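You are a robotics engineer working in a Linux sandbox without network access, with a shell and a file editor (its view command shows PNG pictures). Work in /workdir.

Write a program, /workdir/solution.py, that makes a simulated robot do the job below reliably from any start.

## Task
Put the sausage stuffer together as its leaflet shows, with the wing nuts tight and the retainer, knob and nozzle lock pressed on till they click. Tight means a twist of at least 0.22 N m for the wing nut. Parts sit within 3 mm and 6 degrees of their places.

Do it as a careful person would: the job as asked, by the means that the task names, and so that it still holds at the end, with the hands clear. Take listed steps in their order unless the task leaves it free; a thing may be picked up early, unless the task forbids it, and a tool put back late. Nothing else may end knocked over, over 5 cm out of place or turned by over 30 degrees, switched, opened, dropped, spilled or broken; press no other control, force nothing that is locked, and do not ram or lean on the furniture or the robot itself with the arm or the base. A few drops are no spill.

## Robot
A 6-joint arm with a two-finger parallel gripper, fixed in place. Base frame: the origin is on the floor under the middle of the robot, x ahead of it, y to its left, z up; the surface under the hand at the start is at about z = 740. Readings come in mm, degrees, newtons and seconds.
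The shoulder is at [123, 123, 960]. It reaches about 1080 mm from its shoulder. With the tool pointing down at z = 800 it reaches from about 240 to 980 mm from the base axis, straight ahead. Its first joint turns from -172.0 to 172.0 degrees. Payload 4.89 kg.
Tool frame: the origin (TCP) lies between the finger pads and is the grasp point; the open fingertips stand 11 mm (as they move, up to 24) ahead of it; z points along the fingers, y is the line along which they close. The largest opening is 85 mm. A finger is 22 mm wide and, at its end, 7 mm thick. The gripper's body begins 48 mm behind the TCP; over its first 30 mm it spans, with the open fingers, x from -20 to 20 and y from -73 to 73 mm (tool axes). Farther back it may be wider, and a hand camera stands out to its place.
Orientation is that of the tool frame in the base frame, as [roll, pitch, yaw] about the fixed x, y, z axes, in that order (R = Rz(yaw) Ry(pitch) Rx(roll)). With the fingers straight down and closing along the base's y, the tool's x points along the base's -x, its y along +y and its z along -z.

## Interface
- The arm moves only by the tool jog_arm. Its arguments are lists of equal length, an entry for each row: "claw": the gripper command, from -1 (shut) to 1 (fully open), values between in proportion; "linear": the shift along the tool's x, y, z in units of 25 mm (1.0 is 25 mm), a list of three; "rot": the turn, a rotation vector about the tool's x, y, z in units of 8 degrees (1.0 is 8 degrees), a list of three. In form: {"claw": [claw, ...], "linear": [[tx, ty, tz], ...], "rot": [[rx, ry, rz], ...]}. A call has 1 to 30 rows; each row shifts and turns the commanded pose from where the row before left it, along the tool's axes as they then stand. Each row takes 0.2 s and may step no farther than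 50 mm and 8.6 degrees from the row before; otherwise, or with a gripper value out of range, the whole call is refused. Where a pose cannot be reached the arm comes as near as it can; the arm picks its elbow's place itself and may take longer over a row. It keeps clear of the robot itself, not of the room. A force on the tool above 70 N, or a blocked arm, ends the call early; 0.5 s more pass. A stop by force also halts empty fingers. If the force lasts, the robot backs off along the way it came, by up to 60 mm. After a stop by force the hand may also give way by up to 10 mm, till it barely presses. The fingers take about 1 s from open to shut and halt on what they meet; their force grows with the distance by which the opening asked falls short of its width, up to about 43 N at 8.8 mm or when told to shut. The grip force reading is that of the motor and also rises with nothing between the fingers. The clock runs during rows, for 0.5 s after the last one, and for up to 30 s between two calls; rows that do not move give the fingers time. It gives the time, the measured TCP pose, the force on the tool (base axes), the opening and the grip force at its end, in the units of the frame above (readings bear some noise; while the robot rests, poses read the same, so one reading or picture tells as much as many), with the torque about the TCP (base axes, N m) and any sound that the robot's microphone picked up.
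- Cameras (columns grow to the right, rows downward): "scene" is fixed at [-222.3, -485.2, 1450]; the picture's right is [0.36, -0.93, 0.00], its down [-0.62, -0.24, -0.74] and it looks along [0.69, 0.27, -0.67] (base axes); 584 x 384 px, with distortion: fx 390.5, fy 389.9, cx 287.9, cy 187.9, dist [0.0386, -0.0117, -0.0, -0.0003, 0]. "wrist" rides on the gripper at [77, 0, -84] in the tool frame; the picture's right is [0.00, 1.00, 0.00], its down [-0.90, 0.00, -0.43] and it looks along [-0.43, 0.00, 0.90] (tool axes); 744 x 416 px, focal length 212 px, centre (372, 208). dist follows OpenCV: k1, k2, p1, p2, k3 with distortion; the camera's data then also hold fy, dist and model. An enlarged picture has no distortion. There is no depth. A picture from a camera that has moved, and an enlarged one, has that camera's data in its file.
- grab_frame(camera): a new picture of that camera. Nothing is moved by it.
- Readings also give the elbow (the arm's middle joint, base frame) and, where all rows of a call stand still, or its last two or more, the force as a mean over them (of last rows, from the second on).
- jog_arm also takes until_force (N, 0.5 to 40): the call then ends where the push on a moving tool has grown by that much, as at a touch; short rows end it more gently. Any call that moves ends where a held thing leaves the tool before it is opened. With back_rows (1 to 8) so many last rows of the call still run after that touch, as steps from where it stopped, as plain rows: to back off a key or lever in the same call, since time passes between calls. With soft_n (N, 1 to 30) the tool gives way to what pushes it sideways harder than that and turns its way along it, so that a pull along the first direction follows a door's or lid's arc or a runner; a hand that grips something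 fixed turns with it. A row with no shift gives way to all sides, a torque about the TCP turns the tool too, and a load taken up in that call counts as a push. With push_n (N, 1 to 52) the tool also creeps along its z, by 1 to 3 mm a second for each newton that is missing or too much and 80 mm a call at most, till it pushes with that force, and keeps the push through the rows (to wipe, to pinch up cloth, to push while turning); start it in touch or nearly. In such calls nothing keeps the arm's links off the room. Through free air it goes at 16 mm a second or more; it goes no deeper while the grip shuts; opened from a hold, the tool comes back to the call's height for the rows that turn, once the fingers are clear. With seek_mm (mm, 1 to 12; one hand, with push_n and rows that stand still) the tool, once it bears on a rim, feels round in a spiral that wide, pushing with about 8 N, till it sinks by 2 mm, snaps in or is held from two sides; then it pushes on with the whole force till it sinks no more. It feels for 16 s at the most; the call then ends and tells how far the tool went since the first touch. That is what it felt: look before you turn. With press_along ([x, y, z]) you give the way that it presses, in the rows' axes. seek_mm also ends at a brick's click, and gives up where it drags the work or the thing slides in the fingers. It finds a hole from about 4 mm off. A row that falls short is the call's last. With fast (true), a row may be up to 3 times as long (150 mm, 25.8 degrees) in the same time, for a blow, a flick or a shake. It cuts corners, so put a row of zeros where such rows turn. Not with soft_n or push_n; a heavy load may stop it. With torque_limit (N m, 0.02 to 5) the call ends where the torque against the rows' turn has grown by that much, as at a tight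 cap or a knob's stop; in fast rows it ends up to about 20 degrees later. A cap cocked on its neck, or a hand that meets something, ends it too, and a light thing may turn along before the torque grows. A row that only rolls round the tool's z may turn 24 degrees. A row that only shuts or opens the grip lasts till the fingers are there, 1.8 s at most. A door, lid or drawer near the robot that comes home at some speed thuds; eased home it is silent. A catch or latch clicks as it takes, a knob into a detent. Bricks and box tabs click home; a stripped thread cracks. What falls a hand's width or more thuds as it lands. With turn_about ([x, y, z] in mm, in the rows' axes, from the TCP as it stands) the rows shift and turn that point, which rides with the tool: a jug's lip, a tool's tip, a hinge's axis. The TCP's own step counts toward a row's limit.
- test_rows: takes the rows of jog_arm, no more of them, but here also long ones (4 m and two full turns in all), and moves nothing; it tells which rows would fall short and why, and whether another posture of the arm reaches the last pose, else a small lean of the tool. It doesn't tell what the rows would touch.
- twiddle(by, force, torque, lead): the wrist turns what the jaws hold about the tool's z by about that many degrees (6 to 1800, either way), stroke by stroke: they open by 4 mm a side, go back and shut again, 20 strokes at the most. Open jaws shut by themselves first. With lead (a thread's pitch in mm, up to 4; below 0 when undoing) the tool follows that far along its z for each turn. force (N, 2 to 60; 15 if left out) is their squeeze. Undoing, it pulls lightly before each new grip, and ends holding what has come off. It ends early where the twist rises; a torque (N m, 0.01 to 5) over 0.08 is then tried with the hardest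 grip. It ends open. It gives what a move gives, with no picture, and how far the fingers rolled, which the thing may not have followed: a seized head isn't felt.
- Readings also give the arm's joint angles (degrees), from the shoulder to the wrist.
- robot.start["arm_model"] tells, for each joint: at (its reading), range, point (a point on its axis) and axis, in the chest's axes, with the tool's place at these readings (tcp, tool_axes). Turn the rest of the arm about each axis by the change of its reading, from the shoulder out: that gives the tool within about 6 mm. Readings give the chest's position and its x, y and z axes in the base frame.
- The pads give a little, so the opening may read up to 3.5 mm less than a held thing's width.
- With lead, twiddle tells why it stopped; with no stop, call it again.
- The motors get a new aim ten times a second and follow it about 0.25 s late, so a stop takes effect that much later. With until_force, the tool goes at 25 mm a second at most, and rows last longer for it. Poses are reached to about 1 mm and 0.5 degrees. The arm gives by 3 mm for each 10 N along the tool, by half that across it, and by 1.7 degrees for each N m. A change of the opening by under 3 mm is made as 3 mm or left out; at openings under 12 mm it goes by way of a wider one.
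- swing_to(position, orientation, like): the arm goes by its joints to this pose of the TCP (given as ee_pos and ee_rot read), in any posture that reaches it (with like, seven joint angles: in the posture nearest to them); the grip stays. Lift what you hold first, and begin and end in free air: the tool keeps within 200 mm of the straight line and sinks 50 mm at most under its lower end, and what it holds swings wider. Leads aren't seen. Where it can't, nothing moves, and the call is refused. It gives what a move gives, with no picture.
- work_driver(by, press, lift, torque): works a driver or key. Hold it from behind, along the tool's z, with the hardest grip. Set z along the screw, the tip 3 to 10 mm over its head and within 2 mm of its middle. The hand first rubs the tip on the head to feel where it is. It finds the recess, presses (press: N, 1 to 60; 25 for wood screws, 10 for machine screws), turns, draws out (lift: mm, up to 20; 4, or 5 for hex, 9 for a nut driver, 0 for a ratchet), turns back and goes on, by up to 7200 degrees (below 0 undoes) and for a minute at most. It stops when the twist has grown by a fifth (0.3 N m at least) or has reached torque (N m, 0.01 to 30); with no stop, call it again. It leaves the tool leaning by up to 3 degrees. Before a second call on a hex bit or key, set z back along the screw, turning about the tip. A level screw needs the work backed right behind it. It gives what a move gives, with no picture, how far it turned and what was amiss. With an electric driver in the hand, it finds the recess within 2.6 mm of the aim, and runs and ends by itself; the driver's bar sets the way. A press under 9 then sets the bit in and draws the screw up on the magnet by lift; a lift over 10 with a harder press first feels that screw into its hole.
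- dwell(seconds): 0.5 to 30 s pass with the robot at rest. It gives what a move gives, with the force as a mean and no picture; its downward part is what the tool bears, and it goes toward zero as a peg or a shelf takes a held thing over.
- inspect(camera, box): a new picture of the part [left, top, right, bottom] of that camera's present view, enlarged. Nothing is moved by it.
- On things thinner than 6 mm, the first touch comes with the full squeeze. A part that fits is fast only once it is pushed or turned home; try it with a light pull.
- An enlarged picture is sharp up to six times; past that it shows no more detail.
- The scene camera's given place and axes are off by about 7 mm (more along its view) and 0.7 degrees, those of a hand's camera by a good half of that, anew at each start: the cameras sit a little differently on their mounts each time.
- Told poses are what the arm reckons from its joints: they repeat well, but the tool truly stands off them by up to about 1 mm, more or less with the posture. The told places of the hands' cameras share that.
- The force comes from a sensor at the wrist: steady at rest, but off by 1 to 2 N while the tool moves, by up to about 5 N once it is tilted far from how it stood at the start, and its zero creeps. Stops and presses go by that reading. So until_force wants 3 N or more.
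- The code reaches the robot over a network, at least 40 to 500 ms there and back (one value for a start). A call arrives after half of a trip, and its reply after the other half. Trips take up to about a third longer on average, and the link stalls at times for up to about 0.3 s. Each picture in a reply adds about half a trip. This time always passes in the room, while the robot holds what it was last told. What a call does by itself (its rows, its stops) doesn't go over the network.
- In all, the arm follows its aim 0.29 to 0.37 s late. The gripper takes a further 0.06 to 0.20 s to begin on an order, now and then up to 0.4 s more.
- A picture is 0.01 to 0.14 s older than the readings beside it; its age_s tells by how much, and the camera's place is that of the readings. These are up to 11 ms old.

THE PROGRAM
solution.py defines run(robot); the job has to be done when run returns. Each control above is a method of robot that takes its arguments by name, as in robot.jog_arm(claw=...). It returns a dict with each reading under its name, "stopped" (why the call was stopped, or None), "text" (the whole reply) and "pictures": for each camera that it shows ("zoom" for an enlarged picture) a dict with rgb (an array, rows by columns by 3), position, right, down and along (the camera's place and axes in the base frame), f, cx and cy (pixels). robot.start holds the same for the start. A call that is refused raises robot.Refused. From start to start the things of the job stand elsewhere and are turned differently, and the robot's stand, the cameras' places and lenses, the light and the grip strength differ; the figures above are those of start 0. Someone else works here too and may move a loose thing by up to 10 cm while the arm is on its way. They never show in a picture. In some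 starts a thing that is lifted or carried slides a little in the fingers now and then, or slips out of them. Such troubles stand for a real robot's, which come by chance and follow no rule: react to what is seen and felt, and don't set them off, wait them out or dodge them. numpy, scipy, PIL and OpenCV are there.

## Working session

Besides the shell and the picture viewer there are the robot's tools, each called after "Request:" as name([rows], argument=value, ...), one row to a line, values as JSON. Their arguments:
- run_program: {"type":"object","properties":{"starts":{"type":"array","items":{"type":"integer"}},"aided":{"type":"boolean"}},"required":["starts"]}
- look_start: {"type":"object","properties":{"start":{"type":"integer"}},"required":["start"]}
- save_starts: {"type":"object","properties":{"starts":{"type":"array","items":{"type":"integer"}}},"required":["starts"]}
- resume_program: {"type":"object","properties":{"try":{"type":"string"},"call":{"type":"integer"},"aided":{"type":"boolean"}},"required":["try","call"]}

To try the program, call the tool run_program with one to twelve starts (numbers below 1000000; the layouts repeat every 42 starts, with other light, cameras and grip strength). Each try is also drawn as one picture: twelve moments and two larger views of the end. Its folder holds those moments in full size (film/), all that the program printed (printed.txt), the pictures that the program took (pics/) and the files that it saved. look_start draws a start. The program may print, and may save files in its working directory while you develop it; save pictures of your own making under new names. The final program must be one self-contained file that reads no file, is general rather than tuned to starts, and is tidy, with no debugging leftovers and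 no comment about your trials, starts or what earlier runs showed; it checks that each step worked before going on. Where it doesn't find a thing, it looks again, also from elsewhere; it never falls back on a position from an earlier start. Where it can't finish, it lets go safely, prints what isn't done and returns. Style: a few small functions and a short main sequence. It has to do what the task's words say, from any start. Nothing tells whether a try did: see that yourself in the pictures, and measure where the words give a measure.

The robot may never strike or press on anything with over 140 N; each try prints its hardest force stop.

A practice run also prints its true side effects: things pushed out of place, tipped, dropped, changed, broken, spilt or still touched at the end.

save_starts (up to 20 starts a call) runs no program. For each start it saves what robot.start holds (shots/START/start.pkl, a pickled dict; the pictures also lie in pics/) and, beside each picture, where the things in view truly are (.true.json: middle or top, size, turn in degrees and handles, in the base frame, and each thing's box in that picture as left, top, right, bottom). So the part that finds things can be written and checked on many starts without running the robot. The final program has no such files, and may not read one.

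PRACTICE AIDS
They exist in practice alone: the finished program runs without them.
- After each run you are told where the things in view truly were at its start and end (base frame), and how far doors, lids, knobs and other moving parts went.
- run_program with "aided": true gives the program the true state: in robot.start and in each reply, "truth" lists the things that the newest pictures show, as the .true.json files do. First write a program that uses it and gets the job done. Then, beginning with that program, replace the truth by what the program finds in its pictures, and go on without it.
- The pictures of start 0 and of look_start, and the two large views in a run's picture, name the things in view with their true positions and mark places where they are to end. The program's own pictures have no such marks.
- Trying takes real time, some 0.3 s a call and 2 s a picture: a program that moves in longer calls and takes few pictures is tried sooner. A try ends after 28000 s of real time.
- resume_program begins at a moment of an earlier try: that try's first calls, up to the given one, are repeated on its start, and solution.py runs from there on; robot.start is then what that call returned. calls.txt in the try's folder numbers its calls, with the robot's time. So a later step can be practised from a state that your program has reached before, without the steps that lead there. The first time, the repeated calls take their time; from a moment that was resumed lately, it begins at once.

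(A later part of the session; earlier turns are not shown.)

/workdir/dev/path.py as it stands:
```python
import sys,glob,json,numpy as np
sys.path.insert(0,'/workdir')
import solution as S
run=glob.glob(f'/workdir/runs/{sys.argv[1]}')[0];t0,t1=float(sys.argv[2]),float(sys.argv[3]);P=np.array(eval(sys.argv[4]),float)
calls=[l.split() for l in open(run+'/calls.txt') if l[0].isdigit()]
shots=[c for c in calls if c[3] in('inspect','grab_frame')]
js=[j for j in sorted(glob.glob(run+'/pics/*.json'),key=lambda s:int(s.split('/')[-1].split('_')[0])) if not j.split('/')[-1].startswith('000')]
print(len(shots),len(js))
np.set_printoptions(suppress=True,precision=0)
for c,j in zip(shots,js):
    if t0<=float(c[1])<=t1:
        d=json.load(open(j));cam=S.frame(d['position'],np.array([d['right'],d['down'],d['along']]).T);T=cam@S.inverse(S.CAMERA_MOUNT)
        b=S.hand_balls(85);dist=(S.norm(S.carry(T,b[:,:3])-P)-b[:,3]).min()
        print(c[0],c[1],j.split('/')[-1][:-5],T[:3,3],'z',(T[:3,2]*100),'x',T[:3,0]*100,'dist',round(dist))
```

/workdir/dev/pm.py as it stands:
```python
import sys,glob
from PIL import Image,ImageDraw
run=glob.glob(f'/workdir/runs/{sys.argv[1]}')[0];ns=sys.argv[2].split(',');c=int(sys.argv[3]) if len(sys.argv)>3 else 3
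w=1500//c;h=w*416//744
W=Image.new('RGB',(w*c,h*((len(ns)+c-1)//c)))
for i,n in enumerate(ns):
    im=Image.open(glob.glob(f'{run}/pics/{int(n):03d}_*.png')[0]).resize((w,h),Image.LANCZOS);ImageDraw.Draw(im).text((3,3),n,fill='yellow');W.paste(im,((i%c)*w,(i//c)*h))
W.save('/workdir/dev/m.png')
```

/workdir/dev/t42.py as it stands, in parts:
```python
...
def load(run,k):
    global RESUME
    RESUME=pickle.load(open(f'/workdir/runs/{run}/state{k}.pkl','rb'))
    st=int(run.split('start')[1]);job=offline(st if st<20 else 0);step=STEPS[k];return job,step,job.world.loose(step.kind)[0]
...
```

```bash
cd /workdir/dev; python3 - <<'E'
import glob,pickle,numpy as np
for d in sorted(glob.glob('/workdir/runs/03[0-4]_*')):
    try: R=pickle.load(open(d+'/state1.pkl','rb'))
    except Exception as e: continue
    b=np.array(R['base']);print(d[-12:],round(b[2,3],1),[round(np.array(m)[2,3]-b[2,3]+5.3,2) for m in R['mats']],[round(float(np.degrees(np.arccos(min(1,np.array(m)[2,2])))),2) for m in R['mats']])
E
python3 path.py 036_start35 1950 2500 550,-395,759 | cut -c1-90
```

```text
/030_start10 755.2 [np.float64(-0.33), np.float64(-0.16)] [0.08, 0.08]
/030_start12 755.2 [np.float64(-0.46), np.float64(-0.65)] [0.11, 0.08]
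/030_start15 755.6 [np.float64(-0.67), np.float64(-0.66)] [0.14, 0.11]
/030_start17 755.5 [np.float64(-0.21), np.float64(-0.58)] [0.11, 0.11]
/030_start18 755.3 [np.float64(-0.38), np.float64(-0.63)] [0.08, 0.0]
s/030_start2 755.1 [np.float64(-0.79), np.float64(-0.7)] [0.08, 0.11]
s/030_start4 755.7 [np.float64(-0.96), np.float64(-0.59)] [0.08, 0.08]
s/030_start6 755.0 [np.float64(-0.37), np.float64(-0.28)] [0.0, 0.0]
s/030_start7 755.8 [np.float64(-0.59), np.float64(-0.63)] [0.08, 0.11]
s/030_start9 755.3 [np.float64(-0.75), np.float64(-0.45)] [0.11, 0.11]
/033_start20 755.4 [np.float64(-0.2), np.float64(-0.29)] [0.08, 0.0]
/033_start21 755.3 [np.float64(-0.14), np.float64(-0.37)] [0.0, 0.0]
/033_start22 754.8 [np.float64(-0.35), np.float64(-0.43)] [0.08, 0.0]
/033_start23 754.9 [np.float64(-0.54), np.float64(-0.58)] [0.0, 0.0]
/033_start24 755.0 [np.float64(-0.37), np.float64(-0.65)] [0.08, 0.08]
/033_start25 754.8 [np.float64(-0.41), np.float64(-0.52)] [0.0, 0.0]
/033_start26 755.6 [np.float64(-0.41), np.float64(-0.64)] [0.14, 0.14]
/033_start27 755.6 [np.float64(-0.62), np.float64(-0.46)] [0.08, 0.08]
/033_start28 754.5 [np.float64(-0.4), np.float64(-0.72)] [0.08, 0.08]
/033_start29 754.9 [np.float64(-0.38), np.float64(-0.53)] [0.0, 0.0]
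/034_start42 755.0 [np.float64(-0.44), np.float64(-0.59)] [0.08, 0.08]
/034_start46 755.7 [np.float64(-0.53), np.float64(-0.76)] [0.08, 0.11]
/034_start47 755.2 [np.float64(-0.72), np.float64(-0.64)] [0.08, 0.11]
/034_start54 755.3 [np.float64(-0.59), np.float64(-0.35)] [0.08, 0.08]
/034_start56 754.8 [np.float64(-0.74), np.float64(-0.78)] [0.08, 0.08]
/034_start58 755.5 [np.float64(-0.44), np.float64(-0.22)] [0.11, 0.08]
/034_start66 755.2 [np.float64(-0.45), np.float64(-0.43)] [0.11, 0.08]
/034_start68 754.7 [np.float64(-0.49), np.float64(-0.52)] [0.08, 0.08]
/034_start71 755.2 [np.float64(-0.3), np.float64(-0.4)] [0.0, 0.0]
348 348
1145 1953.5 1207_zoom [ 416. -616.  775.] z [   5.    0. -100.] x [47. 88.  3.] dist 194
1149 1958.7 1211_zoom [ 416. -616.  794.] z [   5.    0. -100.] x [47. 88.  3.] dist 205
1152 1963.6 1214_zoom [ 417. -615.  794.] z [   3.   -4. -100.] x [100.   4.   3.] dist 19
1155 1967.2 1217_zoom [ 413. -615.  794.] z [ 24.  -4. -97.] x [97.  5. 24.] dist 207
1163 1980.5 1225_zoom [ 416. -675.  809.] z [ 24.  -4. -97.] x [97.  5. 24.] dist 255
1166 1984.5 1228_zoom [ 411. -555.  809.] z [ 24.  -4. -97.] x [97.  5. 24.] dist 175
1169 1988.0 1231_zoom [ 413. -614.  809.] z [ 24.  -4. -97.] x [97.  5. 24.] dist 212
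1176 2005.2 1238_zoom [ 353. -600.  816.] z [  9. -73. -68.] x [ -7. -68.  73.] dist 217
1179 2008.9 1241_zoom [ 472. -598.  816.] z [  9. -73. -68.] x [ -7. -68.  73.] dist 141
1182 2012.4 1244_zoom [ 412. -599.  816.] z [  9. -73. -68.] x [ -7. -68.  73.] dist 179
1185 2016.3 1247_zoom [ 413. -600.  800.] z [  7. -73. -68.] x [ -1. -69.  73.] dist 171
1196 2034.8 1258_zoom [ 413. -599.  775.] z [  7. -73. -68.] x [ -1. -68.  73.] dist 159
1200 2039.8 1262_zoom [ 413. -600.  800.] z [  7. -73. -68.] x [ -1. -69.  73.] dist 172
1203 2047.7 1266_zoom [ 413. -627.  791.] z [ 15.  66. -74.] x [-15. -73. -67.] dist 246
1210 2059.5 1273_zoom [ 355. -615.  808.] z [ 14.  66. -74.] x [-16. -72. -67.] dist 264
1213 2063.7 1276_zoom [ 472. -640.  807.] z [ 14.  66. -74.] x [-16. -72. -67.] dist 246
1216 2067.4 1279_zoom [ 413. -627.  807.] z [ 14.  66. -74.] x [-15. -72. -67.] dist 248
1223 2085.0 1286_zoom [ 389. -665.  826.] z [  -0.    0. -100.] x [ 89. -45.  -1.] dist 25
1226 2088.8 1289_zoom [ 444. -558.  826.] z [  -0.    0. -100.] x [ 89. -46.  -0.] dist 15
1229 2092.2 1292_zoom [ 417. -611.  826.] z [  -0.    0. -100.] x [ 89. -46.  -0.] dist 20
1232 2096.2 1295_zoom [ 417. -611.  786.] z [  -0.    0. -100.] x [ 89. -46.  -0.] dist 18
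1240 2108.4 1303_zoom [ 416. -612.  786.] z [  -0.    0. -100.] x [ 89. -46.  -1.] dist 18
1244 2113.5 1307_zoom [ 416. -612.  801.] z [  -0.    0. -100.] x [ 89. -45.  -1.] dist 19
1247 2120.2 1310_zoom [ 743. -303.  991.] z [  -1.    0. -100.] x [ 97. -26.  -1.] dist 28
1250 2125.0 1313_zoom [ 743. -303.  979.] z [  -1.    0. -100.] x [ 97. -26.  -1.] dist 27
1267 2151.5 1330_zoom [ 727. -362. 1001.] z [  -1.    0. -100.] x [ 97. -26.  -1.] dist 27
1270 2155.2 1333_zoom [ 758. -246. 1002.] z [  -1.    0. -100.] x [ 97. -26.  -1.] dist 31
1273 2158.8 1337_zoom [ 743. -304. 1002.] z [  -1.    0. -100.] x [ 97. -26.  -1.] dist 29
1366 2367.7 1431_zoom [ 777. -254.  997.] z [   0.   -0. -100.] x [-81.  59.  -0.] dist 31
1369 2371.4 1434_zoom [ 707. -351.  997.] z [   0.   -0. -100.] x [-81.  59.  -1.] dist 25
1372 2374.9 1437_zoom [ 742. -303.  996.] z [   0.   -0. -100.] x [-81.  59.  -0.] dist 28
1377 2383.8 1442_zoom [ 555. -394.  999.] z [-25. -31. -92.] x [-93. -19.  31.] dist 220
1378 2384.3 1443_zoom [ 555. -394.  999.] z [-25. -31. -92.] x [-93. -19.  31.] dist 220
1384 2392.6 1450_zoom [ 538. -337.  872.] z [-25. -31. -92.] x [-93. -19.  32.] dist 113
1387 2396.5 1453_zoom [ 572. -451.  901.] z [-25. -31. -92.] x [-93. -19.  32.] dist 119
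1390 2400.0 1456_zoom [ 555. -394.  873.] z [-25. -31. -92.] x [-93. -19.  32.] dist 99
1393 2403.9 1459_zoom [ 556. -395.  873.] z [-24. -30. -92.] x [-94. -18.  30.] dist 99
1400 2418.3 1466_zoom [ 555. -392.  773.] z [-24. -30. -92.] x [-94. -18.  30.] dist 41
1412 2438.5 1478_zoom [ 755. -321.  995.] z [ 19. -18. -97.] x [-68.  69. -26.] dist 282
1415 2442.2 1481_zoom [ 671. -406.  995.] z [ 19. -18. -97.] x [-68.  68. -26.] dist 241
1418 2445.8 1484_zoom [ 713. -363.  995.] z [ 19. -18. -97.] x [-68.  69. -26.] dist 255
1423 2454.4 1489_zoom [ 554. -391. 1000.] z [-24. -30. -93.] x [-94. -17.  29.] dist 222
1424 2454.9 1490_zoom [ 554. -391. 1000.] z [-24. -30. -93.] x [-94. -17.  29.] dist 222
1430 2463.0 1496_zoom [ 540. -334.  872.] z [-24. -30. -93.] x [-94. -17.  29.] dist 112
1433 2466.9 1499_zoom [ 569. -449.  900.] z [-24. -30. -93.] x [-94. -17.  29.] dist 118
1436 2470.4 1502_zoom [ 554. -391.  872.] z [-24. -30. -93.] x [-94. -17.  29.] dist 100
1439 2474.5 1505_zoom [ 557. -391.  870.] z [-29. -37. -88.] x [-87. -29.  41.] dist 97
1449 2493.7 1515_zoom [ 557. -391.  774.] z [-29. -37. -88.] x [-87. -29.  41.] dist 41
1453 2498.8 1519_zoom [ 557. -391.  873.] z [-29. -37. -88.] x [-87. -29.  41.] dist 100
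```

```bash
cd /workdir/dev; python3 pm.py 036_start35 1450,1459,1466,1496,1505,1515; python3 path.py 036_start38 240 640 946,-77,839 | cut -c1-90;  python3 path.py 036_start38 1400 1960 298,-531,758 | cut -c1-90 | awk '{k=$5$6$7; if(k!=p) print; p=k}'
```

```text
756 756
181 269.1 207_zoom [ 629. -346.  790.] z [  -0.    0. -100.] x [-97.  26.   0.] dist 346
212 315.0 241_zoom [ 644. -287.  928.] z [  -0.    0. -100.] x [-97.  26.   0.] dist 328
215 318.3 245_zoom [ 613. -403.  928.] z [  -0.    0. -100.] x [-97.  26.   0.] dist 414
218 321.3 248_zoom [ 628. -345.  928.] z [  -0.    0. -100.] x [-97.  26.   0.] dist 368
228 337.9 259_zoom [793.  94. 820.] z [   0.   -2. -100.] x [-97.  26.  -1.] dist 183
231 341.2 262_zoom [762. -21. 819.] z [   0.   -2. -100.] x [-97.  26.  -0.] dist 150
234 344.2 265_zoom [777.  36. 820.] z [   0.   -2. -100.] x [-97.  26.  -1.] dist 161
237 348.4 268_zoom [777.  37. 779.] z [   0.   -0. -100.] x [-94.  33.  -0.] dist 147
243 356.6 275_zoom [777.  37. 779.] z [   0.    0. -100.] x [-94.  33.  -0.] dist 147
247 361.0 279_zoom [778.  37. 794.] z [   0.   -0. -100.] x [-94.  33.  -0.] dist 150
250 367.5 282_zoom [ 629. -345.  840.] z [   0.    0. -100.] x [-100.    1.   -0.] dist 35
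259 380.5 292_zoom [ 629. -286.  878.] z [   0.    0. -100.] x [-100.    1.   -0.] dist 33
262 383.9 295_zoom [ 628. -405.  854.] z [   0.    0. -100.] x [-100.    1.   -0.] dist 39
265 387.0 298_zoom [ 628. -345.  854.] z [   0.    0. -100.] x [-100.    1.   -0.] dist 36
270 396.4 304_zoom [945. -76. 999.] z [ 10.  -1. -99.] x [-99.  10. -10.] dist 155
271 396.8 305_zoom [945. -76. 999.] z [ 10.  -1. -99.] x [-99.  10. -10.] dist 155
277 403.6 311_zoom [951. -17. 954.] z [ 10.  -1. -99.] x [-99.  10. -10.] dist 105
280 406.9 314_zoom [ 939. -136.  955.] z [ 10.  -1. -99.] x [-99.  10. -10.] dist 105
283 410.0 317_zoom [945. -76. 955.] z [ 10.  -1. -99.] x [-99.  10. -10.] dist 113
286 414.2 320_zoom [945. -76. 915.] z [ 10.  -1. -99.] x [-99.  11. -10.] dist 78
296 427.8 331_zoom [945. -75. 914.] z [ 10.  -1. -99.] x [-99.  11. -10.] dist 77
300 432.3 335_zoom [945. -75. 929.] z [ 10.  -1. -99.] x [-99.  11. -10.] dist 89
303 438.6 338_zoom [ 628. -344.  984.] z [ 10.  -0. -99.] x [-99.   1. -10.] dist 401
306 441.6 342_zoom [ 628. -344.  986.] z [ 10.  -0. -99.] x [-99.   1. -10.] dist 401
313 452.4 349_zoom [ 629. -345.  963.] z [ 10.  -0. -99.] x [-99.   1. -10.] dist 393
337 486.1 374_zoom [ 629. -344.  963.] z [ 10.  -0. -99.] x [-99.   1. -10.] dist 392
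360 518.1 399_zoom [ 627. -345.  963.] z [ 10.  -0. -99.] x [-99.   1. -10.] dist 395
394 572.7 434_zoom [ 675. -307.  925.] z [ 18. -18. -97.] x [-68.  69. -25.] dist 305
397 576.4 438_zoom [ 589. -390.  925.] z [ 18. -18. -97.] x [-68.  69. -25.] dist 417
400 579.6 441_zoom [ 633. -349.  964.] z [ 18. -18. -97.] x [-68.  69. -25.] dist 375
405 588.9 446_zoom [947. -75. 999.] z [  7.  -8. -99.] x [-63.  76. -11.] dist 155
406 589.3 447_zoom [947. -75. 999.] z [  7.  -8. -99.] x [-63.  76. -11.] dist 155
412 596.4 453_zoom [ 900. -113.  958.] z [  7.  -8. -99.] x [-63.  76. -11.] dist 108
415 599.7 456_zoom [945. -75. 958.] z [  7.  -8. -99.] x [-63.  77. -11.] dist 116
418 603.9 459_zoom [947. -76. 914.] z [   7.   -7. -100.] x [-70.  71. -10.] dist 77
426 614.6 468_zoom [948. -75. 915.] z [   7.   -7. -100.] x [-70.  71. -10.] dist 77
430 619.1 472_zoom [947. -75. 930.] z [   7.   -7. -100.] x [-70.  71. -10.] dist 90
433 625.5 475_zoom [ 627. -343.  985.] z [   6.   -7. -100.] x [-70.  71. -10.] dist 384
948 1408.3 1005_zoom [ 504. -421. 1000.] z [ 15.   5. -99.] x [-87. -48. -15.] dist 324
954 1415.8 1011_zoom [ 475. -369.  813.] z [ 15.   5. -99.] x [-87. -48. -15.] dist 183
957 1419.1 1015_zoom [ 533. -474.  814.] z [ 15.   5. -99.] x [-87. -48. -15.] dist 184
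960 1422.2 1018_zoom [ 504. -421.  814.] z [ 15.   5. -99.] x [-87. -48. -15.] dist 176
963 1426.2 1021_zoom [ 505. -421.  778.] z [ 12.   4. -99.] x [-87. -47. -13.] dist 157
979 1454.2 1037_zoom [ 529. -477.  828.] z [ 30.  14. -94.] x [83. 45. 33.] dist 203
982 1457.5 1040_zoom [ 472. -371.  828.] z [ 30.  14. -94.] x [83. 45. 33.] dist 203
985 1460.6 1043_zoom [ 501. -424.  828.] z [ 30.  14. -94.] x [83. 45. 33.] dist 196
989 1471.2 1047_zoom [ 507. -421.  852.] z [   4.    1. -100.] x [-92. -40.  -4.] dist 221
999 1488.8 1057_zoom [ 507. -421.  765.] z [   4.    1. -100.] x [-92. -40.  -4.] dist 161
1003 1493.5 1061_zoom [ 507. -421.  851.] z [   4.    1. -100.] x [-92. -40.  -4.] dist 22
1007 1502.2 1066_zoom [ 416. -437.  790.] z [  -4.   -2. -100.] x [92. 40. -4.] dist 137
1018 1518.9 1077_zoom [ 441. -492.  804.] z [  -4.   -2. -100.] x [92. 40. -4.] dist 142
1021 1522.2 1080_zoom [ 393. -382.  805.] z [  -4.   -2. -100.] x [92. 40. -4.] dist 149
1024 1525.3 1083_zoom [ 416. -437.  805.] z [  -4.   -2. -100.] x [92. 40. -4.] dist 140
1030 1535.4 1089_zoom [ 465. -400.  815.] z [ 31. -67. -67.] x [-24.  62. -74.] dist 167
1033 1538.7 1092_zoom [ 355. -447.  815.] z [ 31. -68. -67.] x [-24.  62. -74.] dist 77
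1036 1541.7 1095_zoom [ 410. -424.  815.] z [ 31. -68. -67.] x [-24.  62. -74.] dist 116
1039 1545.5 1098_zoom [ 408. -422.  784.] z [ 35. -67. -66.] x [-21.  63. -75.] dist 105
1047 1557.0 1106_zoom [ 407. -421.  775.] z [ 35. -67. -65.] x [-21.  62. -75.] dist 103
1051 1561.5 1110_zoom [ 407. -421.  789.] z [ 35. -67. -66.] x [-21.  62. -75.] dist 106
1054 1569.2 1113_zoom [ 421. -455.  793.] z [-15.  65. -75.] x [-18.  73.  66.] dist 80
1061 1579.7 1121_zoom [ 479. -440.  808.] z [-15.  65. -75.] x [-18.  73.  66.] dist 139
1064 1583.0 1124_zoom [ 363. -468.  808.] z [-15.  65. -75.] x [-18.  73.  66.] dist 64
1067 1586.0 1127_zoom [ 421. -455.  809.] z [-15.  65. -75.] x [-18.  73.  66.] dist 91
1073 1595.4 1133_zoom [ 417. -378.  826.] z [  -1.   -0. -100.] x [-100.   -0.    1.] dist
1076 1598.6 1136_zoom [ 418. -498.  826.] z [  -1.   -0. -100.] x [-100.   -0.    1.] dist
1079 1601.7 1139_zoom [ 417. -438.  826.] z [  -1.   -0. -100.] x [-100.   -0.    1.] dist
1082 1605.5 1142_zoom [ 417. -437.  786.] z [  -1.   -0. -100.] x [-100.   -0.    1.] dist
1092 1619.4 1152_zoom [ 416. -437.  786.] z [  -1.   -0. -100.] x [-100.   -0.    1.] dist
1096 1623.8 1156_zoom [ 416. -437.  800.] z [  -1.   -0. -100.] x [-100.   -0.    1.] dist
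1099 1628.3 1159_zoom [ 584. -388.  990.] z [  -1.   -0. -100.] x [-100.   -0.    1.] dist
1108 1642.6 1168_zoom [ 584. -329. 1001.] z [  -1.   -0. -100.] x [-100.   -0.    1.] dist
1111 1645.9 1171_zoom [ 584. -449. 1002.] z [  -1.   -0. -100.] x [-100.   -0.    1.] dist
1114 1649.0 1174_zoom [ 584. -389. 1001.] z [  -1.   -0. -100.] x [-100.   -0.    1.] dist
1211 1842.1 1274_zoom [ 608. -334.  997.] z [  -0.   -0. -100.] x [-92.  40.   0.] dist 39
1214 1845.4 1277_zoom [ 560. -444.  997.] z [  -0.   -0. -100.] x [-92.  40.   0.] dist 33
1217 1848.4 1280_zoom [ 584. -389.  997.] z [  -0.   -0. -100.] x [-92.  40.   0.] dist 35
1222 1856.6 1285_zoom [ 316. -529. 1000.] z [-80. -20. -56.] x [-54. -15.  83.] dist 232
1228 1864.1 1291_zoom [ 300. -468.  813.] z [-80. -20. -57.] x [-55. -15.  82.] dist 45
1231 1867.3 1294_zoom [ 330. -584.  814.] z [-80. -20. -57.] x [-54. -15.  82.] dist 46
1234 1870.4 1297_zoom [ 315. -525.  813.] z [-80. -20. -57.] x [-55. -15.  82.] dist 60
1237 1878.8 1300_zoom [ 310. -523.  782.] z [-36. -18. -91.] x [ 90.  18. -39.] dist 44
1244 1891.0 1307_zoom [ 405. -397. 1041.] z [ 17. -16. -97.] x [-68.  69. -23.] dist 298
1252 1897.7 1315_zoom [ 533. -525.  998.] z [-29.  29. -91.] x [-65.  64.  41.] dist 303
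1260 1903.6 1323_zoom [ 344. -696. 1000.] z [-26.  26. -93.] x [-66.  66.  36.] dist 274
1268 1910.0 1331_zoom [ 221. -581. 1042.] z [ 17. -16. -97.] x [-68.  69. -23.] dist 276
1279 1928.9 1342_zoom [ 355. -500.  827.] z [ 18. -19. -97.] x [-68.  69. -26.] dist 59
1282 1932.2 1345_zoom [ 270. -585.  827.] z [ 18. -19. -97.] x [-68.  69. -26.] dist 59
1285 1935.2 1348_zoom [ 312. -543.  827.] z [ 18. -19. -97.] x [-68.  69. -26.] dist 71
1291 1945.0 1355_zoom [ 649. -182. 1042.] z [ 17. -17. -97.] x [-69.  69. -23.] dist 521
1300 1952.0 1364_zoom [ 764. -304. 1000.] z [-25.  26. -93.] x [-66.  66.  36.] dist 523
1309 1958.2 1373_zoom [ 593. -494.  998.] z [-29.  29. -91.] x [-64.  65.  41.] dist 344
```

View /workdir/dev/m.png

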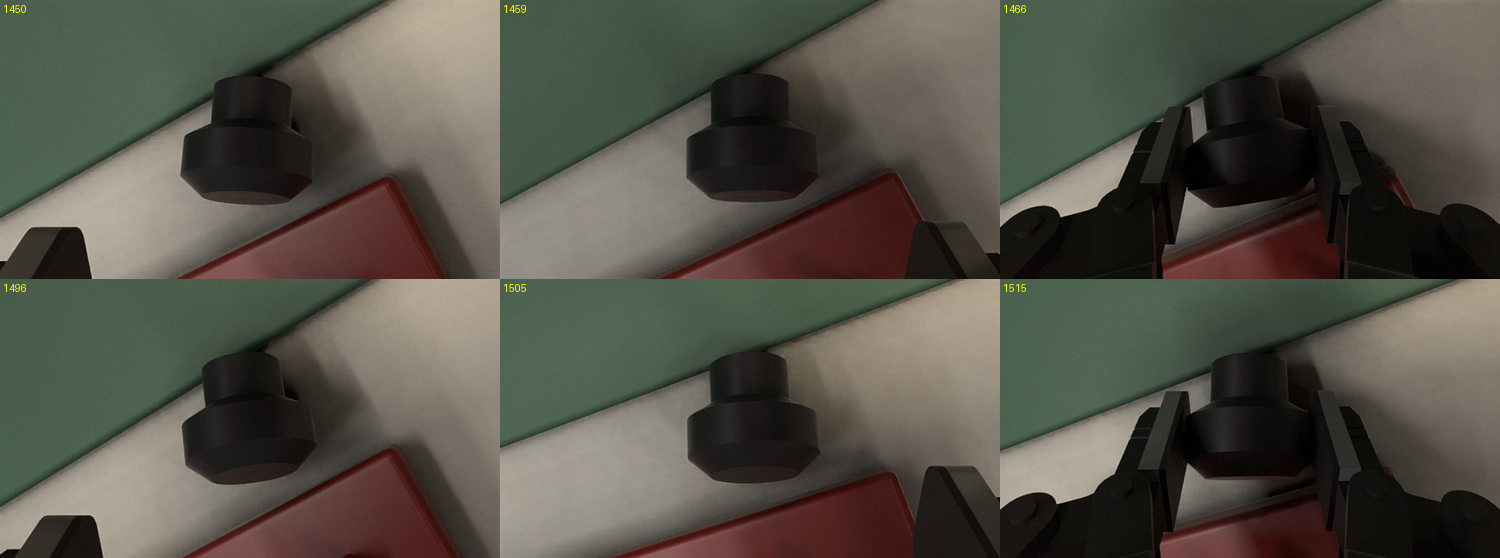

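```bash
cd /workdir/dev; python3 pm.py 036_start38 241,292,298,331,335,338,342,349,374,434,468,475,1021,1037,1047,1291,1297,1300; python3 path.py 036_start38 625 700 946,-77,839 | cut -c1-90
```

```text
756 756
433 625.5 475_zoom [ 627. -343.  985.] z [   6.   -7. -100.] x [-70.  71. -10.] dist 384
442 640.3 485_zoom [ 672. -301. 1006.] z [   6.   -7. -100.] x [-70.  71. -10.] dist 341
445 643.6 488_zoom [ 586. -385. 1007.] z [   6.   -7. -100.] x [-70.  71. -10.] dist 447
448 646.8 491_zoom [ 629. -343. 1006.] z [   6.   -7. -100.] x [-70.  71. -10.] dist 394
458 663.0 501_zoom [753.  25. 822.] z [ 48. -46. -75.] x [-55.  51. -66.] dist 198
461 666.3 504_zoom [671. -62. 823.] z [ 48. -46. -75.] x [-55.  51. -66.] dist 235
464 669.3 507_zoom [712. -19. 823.] z [ 48. -46. -75.] x [-55.  51. -66.] dist 209
467 674.1 511_zoom [712. -17. 783.] z [ 46. -49. -74.] x [-51.  54. -67.] dist 214
477 688.1 521_zoom [711. -17. 783.] z [ 46. -48. -75.] x [-51.  55. -66.] dist 214
481 692.5 525_zoom [711. -18. 797.] z [ 46. -48. -75.] x [-51.  54. -66.] dist 211
484 698.1 528_zoom [ 623. -339. 1012.] z [ 46. -48. -75.] x [-53.  53. -66.] dist 395
```

View /workdir/dev/m.png

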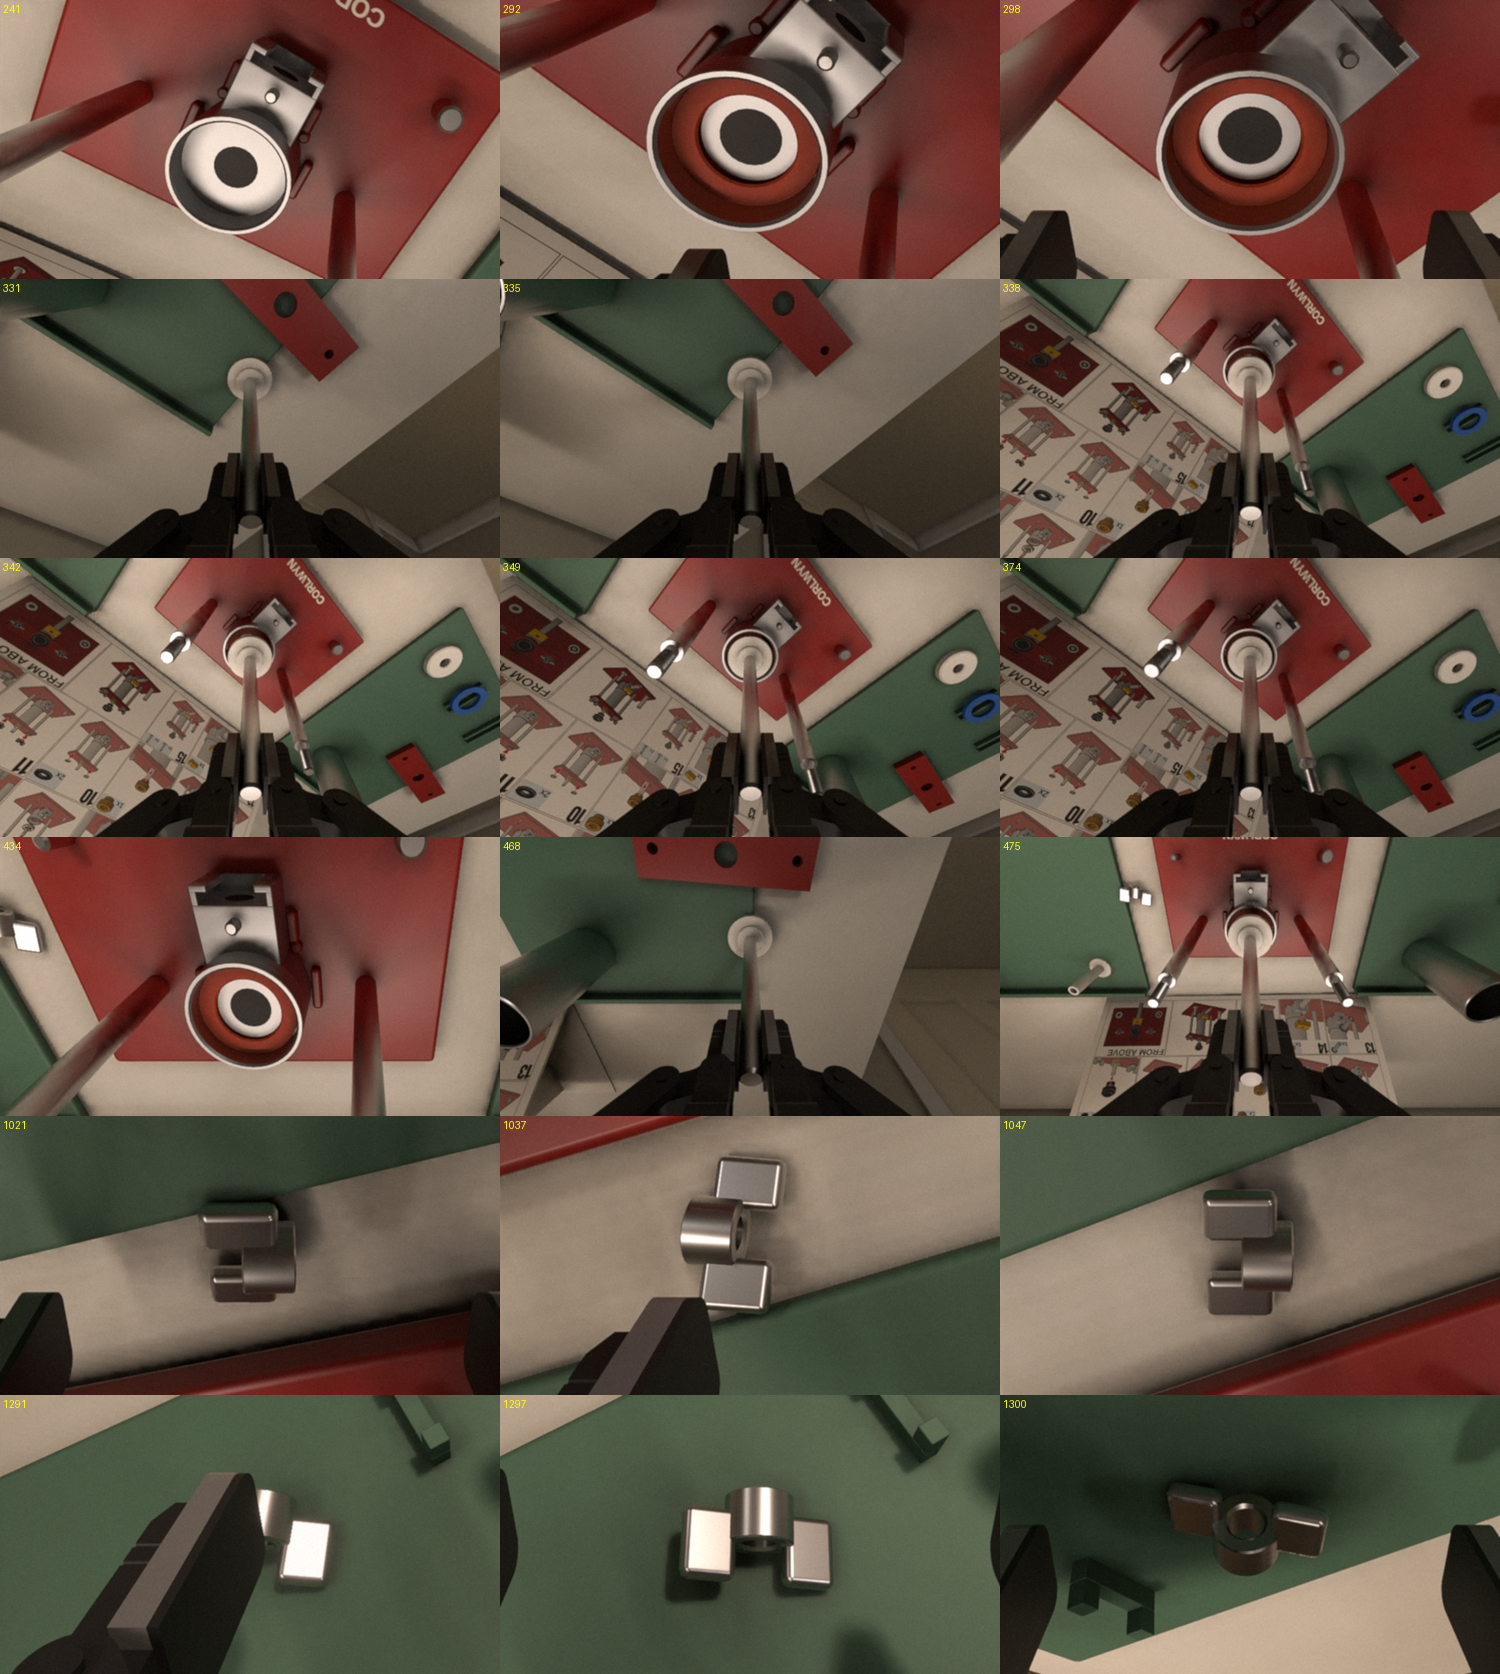

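```bash
cd /workdir/dev; python3 path.py 036_start30 850 1650 558,-275,930 | cut -c1-90 | awk '{k=$5$6$7; if(k!=p) print; p=k}' | awk '$NF<140 || 1' | cut -c1-62 | head -90
```

```text
646 854.0 692_zoom [ 600. -315.  993.] z [   0.    0. -100.] x
649 856.6 695_zoom [ 516. -230.  992.] z [   0.    0. -100.] x
652 859.1 698_zoom [ 559. -273.  965.] z [   0.    0. -100.] x
657 866.3 703_zoom [ 331. -463.  999.] z [   1.    2. -100.] x
664 872.9 710_zoom [ 369. -509.  824.] z [   1.    2. -100.] x
667 875.5 713_zoom [ 293. -416.  824.] z [   1.    2. -100.] x
670 878.2 716_zoom [ 331. -462.  823.] z [   1.    2. -100.] x
673 881.3 719_zoom [ 331. -462.  808.] z [   1.    0. -100.] x
683 893.7 730_zoom [ 331. -464.  785.] z [   1.    0. -100.] x
687 897.4 734_zoom [ 331. -463.  800.] z [   1.    0. -100.] x
690 901.7 737_zoom [ 558. -274. 1023.] z [   1.   -0. -100.] x
702 922.3 749_zoom [ 601. -316.  995.] z [   1.   -0. -100.] x
705 925.0 752_zoom [ 517. -230.  994.] z [   1.   -0. -100.] x
708 927.5 755_zoom [ 559. -273.  978.] z [   1.   -0. -100.] x
713 935.3 761_zoom [ 245. -339.  998.] z [  -2.    2. -100.] x
719 942.0 767_zoom [ 305. -338.  816.] z [  -2.    2. -100.] x
722 944.6 770_zoom [ 186. -341.  816.] z [  -2.    2. -100.] x
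725 947.1 773_zoom [ 245. -340.  816.] z [  -2.    2. -100.] x
728 950.4 776_zoom [ 245. -339.  776.] z [   0.   -0. -100.] x
738 962.4 786_zoom [ 244. -341.  777.] z [   0.   -0. -100.] x
742 966.0 790_zoom [ 244. -341.  796.] z [   0.   -0. -100.] x
745 970.3 793_zoom [ 514. -319.  974.] z [   0.    0. -100.] x
753 981.5 801_zoom [ 574. -313.  979.] z [   0.    0. -100.] x
756 984.1 804_zoom [ 455. -323.  979.] z [   0.    0. -100.] x
759 986.6 808_zoom [ 515. -318.  979.] z [   0.    0. -100.] x
764 993.0 813_zoom [ 293. -294.  999.] z [  5.  16. -99.] x [2
770 999.4 819_zoom [ 352. -308.  817.] z [  5.  16. -99.] x [2
773 1002.1 822_zoom [ 236. -278.  817.] z [  5.  16. -99.] x [
776 1004.6 825_zoom [ 293. -294.  817.] z [  5.  16. -99.] x [
779 1008.0 828_zoom [ 294. -291.  777.] z [   1.    0. -100.] 
793 1023.8 842_zoom [ 294. -291.  797.] z [   1.    0. -100.] 
796 1028.5 845_zoom [ 603. -232.  975.] z [   1.    1. -100.] 
806 1042.0 856_zoom [ 661. -240.  979.] z [   1.    0. -100.] 
809 1044.7 859_zoom [ 543. -219.  979.] z [   1.    0. -100.] 
812 1047.2 862_zoom [ 603. -230.  979.] z [   1.    0. -100.] 
817 1057.3 867_zoom [ 235. -464.  998.] z [ 27. -51. -82.] x [
824 1064.2 874_zoom [ 283. -427.  816.] z [ 27. -50. -82.] x [
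827 1066.9 877_zoom [ 187. -500.  815.] z [ 27. -51. -82.] x [
830 1069.4 880_zoom [ 235. -463.  816.] z [ 27. -50. -82.] x [
833 1072.5 883_zoom [ 234. -465.  784.] z [ 32. -52. -79.] x [
842 1083.3 892_zoom [ 234. -465.  776.] z [ 32. -53. -79.] x [
846 1086.9 896_zoom [ 234. -465.  794.] z [ 32. -52. -79.] x [
850 1095.4 901_zoom [667. -70. 789.] z [-71.  38. -59.] x [-53
858 1105.9 909_zoom [696. -19. 804.] z [-71.  38. -59.] x [-53
861 1108.4 912_zoom [668. -71. 803.] z [-71.  38. -59.] x [-53
867 1116.7 918_zoom [709. -78. 825.] z [   0.    0. -100.] x [
870 1119.3 921_zoom [593. -46. 825.] z [  -0.   -0. -100.] x [
873 1121.8 924_zoom [650. -62. 825.] z [  -0.   -0. -100.] x [
876 1124.5 927_zoom [650. -62. 786.] z [   0.   -0. -100.] x [
890 1139.7 941_zoom [651. -62. 800.] z [   0.   -0. -100.] x [
893 1144.4 944_zoom [ 515. -319.  991.] z [   0.   -0. -100.] 
896 1146.9 947_zoom [ 515. -318.  991.] z [  -2.   -6. -100.] 
903 1155.1 955_zoom [ 515. -318.  984.] z [  -2.   -6. -100.] 
935 1193.5 987_zoom [ 515. -317.  982.] z [  -2.   -6. -100.] 
958 1219.5 1011_zoom [ 512. -318.  983.] z [  -2.   -6. -100.]
986 1261.3 1039_zoom [595. -48. 831.] z [   1.   -1. -100.] x 
989 1264.2 1042_zoom [711. -78. 830.] z [   1.   -1. -100.] x 
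992 1266.6 1045_zoom [653. -63. 830.] z [   1.   -1. -100.] x 
995 1269.9 1048_zoom [653. -65. 785.] z [   0.    0. -100.] x 
1002 1278.0 1055_zoom [653. -66. 786.] z [   1.    0. -100.] x
1006 1281.6 1060_zoom [653. -66. 799.] z [   0.    0. -100.] x
1009 1286.4 1063_zoom [ 513. -317.  991.] z [   1.   -0. -100.
1016 1295.2 1070_zoom [ 515. -318.  979.] z [   1.   -0. -100.
1027 1309.0 1081_zoom [ 457. -301. 1000.] z [   1.    0. -100.
1030 1311.7 1084_zoom [ 573. -333. 1001.] z [   1.    0. -100.
1033 1314.2 1087_zoom [ 515. -318. 1001.] z [   1.    0. -100.
1135 1502.0 1192_zoom [ 558. -359.  995.] z [   0.   -0. -100.
1138 1504.8 1195_zoom [ 470. -277.  995.] z [   0.   -0. -100.
1141 1507.3 1198_zoom [ 514. -318.  995.] z [   0.   -0. -100.
1146 1514.2 1203_zoom [ 493. -446.  999.] z [   1.    1. -100.
1153 1521.2 1210_zoom [ 529. -493.  937.] z [   1.    1. -100.
1156 1524.0 1213_zoom [ 456. -398.  877.] z [   1.    1. -100.
1159 1526.7 1216_zoom [ 493. -445.  817.] z [   1.    1. -100.
1162 1532.9 1219_zoom [ 487. -435.  905.] z [ 23. -46. -86.] x
1173 1552.4 1230_zoom [ 485. -435.  772.] z [ 22. -46. -86.] x
1177 1556.5 1234_zoom [ 486. -435.  889.] z [ 23. -46. -86.] x
1180 1562.5 1237_zoom [ 456. -457.  786.] z [ 84.  18. -50.] x
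1191 1577.3 1249_zoom [ 469. -515.  849.] z [ 84.  18. -50.] x
1194 1580.2 1252_zoom [ 443. -398.  813.] z [ 84.  18. -50.] x
1197 1582.7 1255_zoom [ 456. -457.  802.] z [ 84.  18. -50.] x
1203 1591.7 1261_zoom [ 524. -425.  877.] z [   0.   -0. -100.
1206 1594.5 1264_zoom [ 418. -482.  826.] z [   0.   -0. -100.
1209 1597.0 1267_zoom [ 471. -454.  826.] z [   0.   -0. -100.
1212 1600.0 1270_zoom [ 471. -453.  786.] z [   0.   -0. -100.
1220 1609.2 1278_zoom [ 471. -454.  786.] z [   0.   -0. -100.
1224 1612.9 1282_zoom [ 471. -453.  800.] z [   0.   -0. -100.
1227 1617.5 1285_zoom [ 602. -230.  991.] z [   1.   -0. -100.
1230 1619.9 1288_zoom [ 602. -229.  993.] z [   2.   -3. -100.
1241 1635.1 1299_zoom [ 653. -199. 1004.] z [   2.   -3. -100.
1244 1637.8 1302_zoom [ 549. -258. 1003.] z [   2.   -3. -100.
```

```bash
cd /workdir/dev; python3 pm.py 036_start30 941,944,947,955,987,1011,1045,1060,1063,1070,1285,1288
```

```text
(no output)
```

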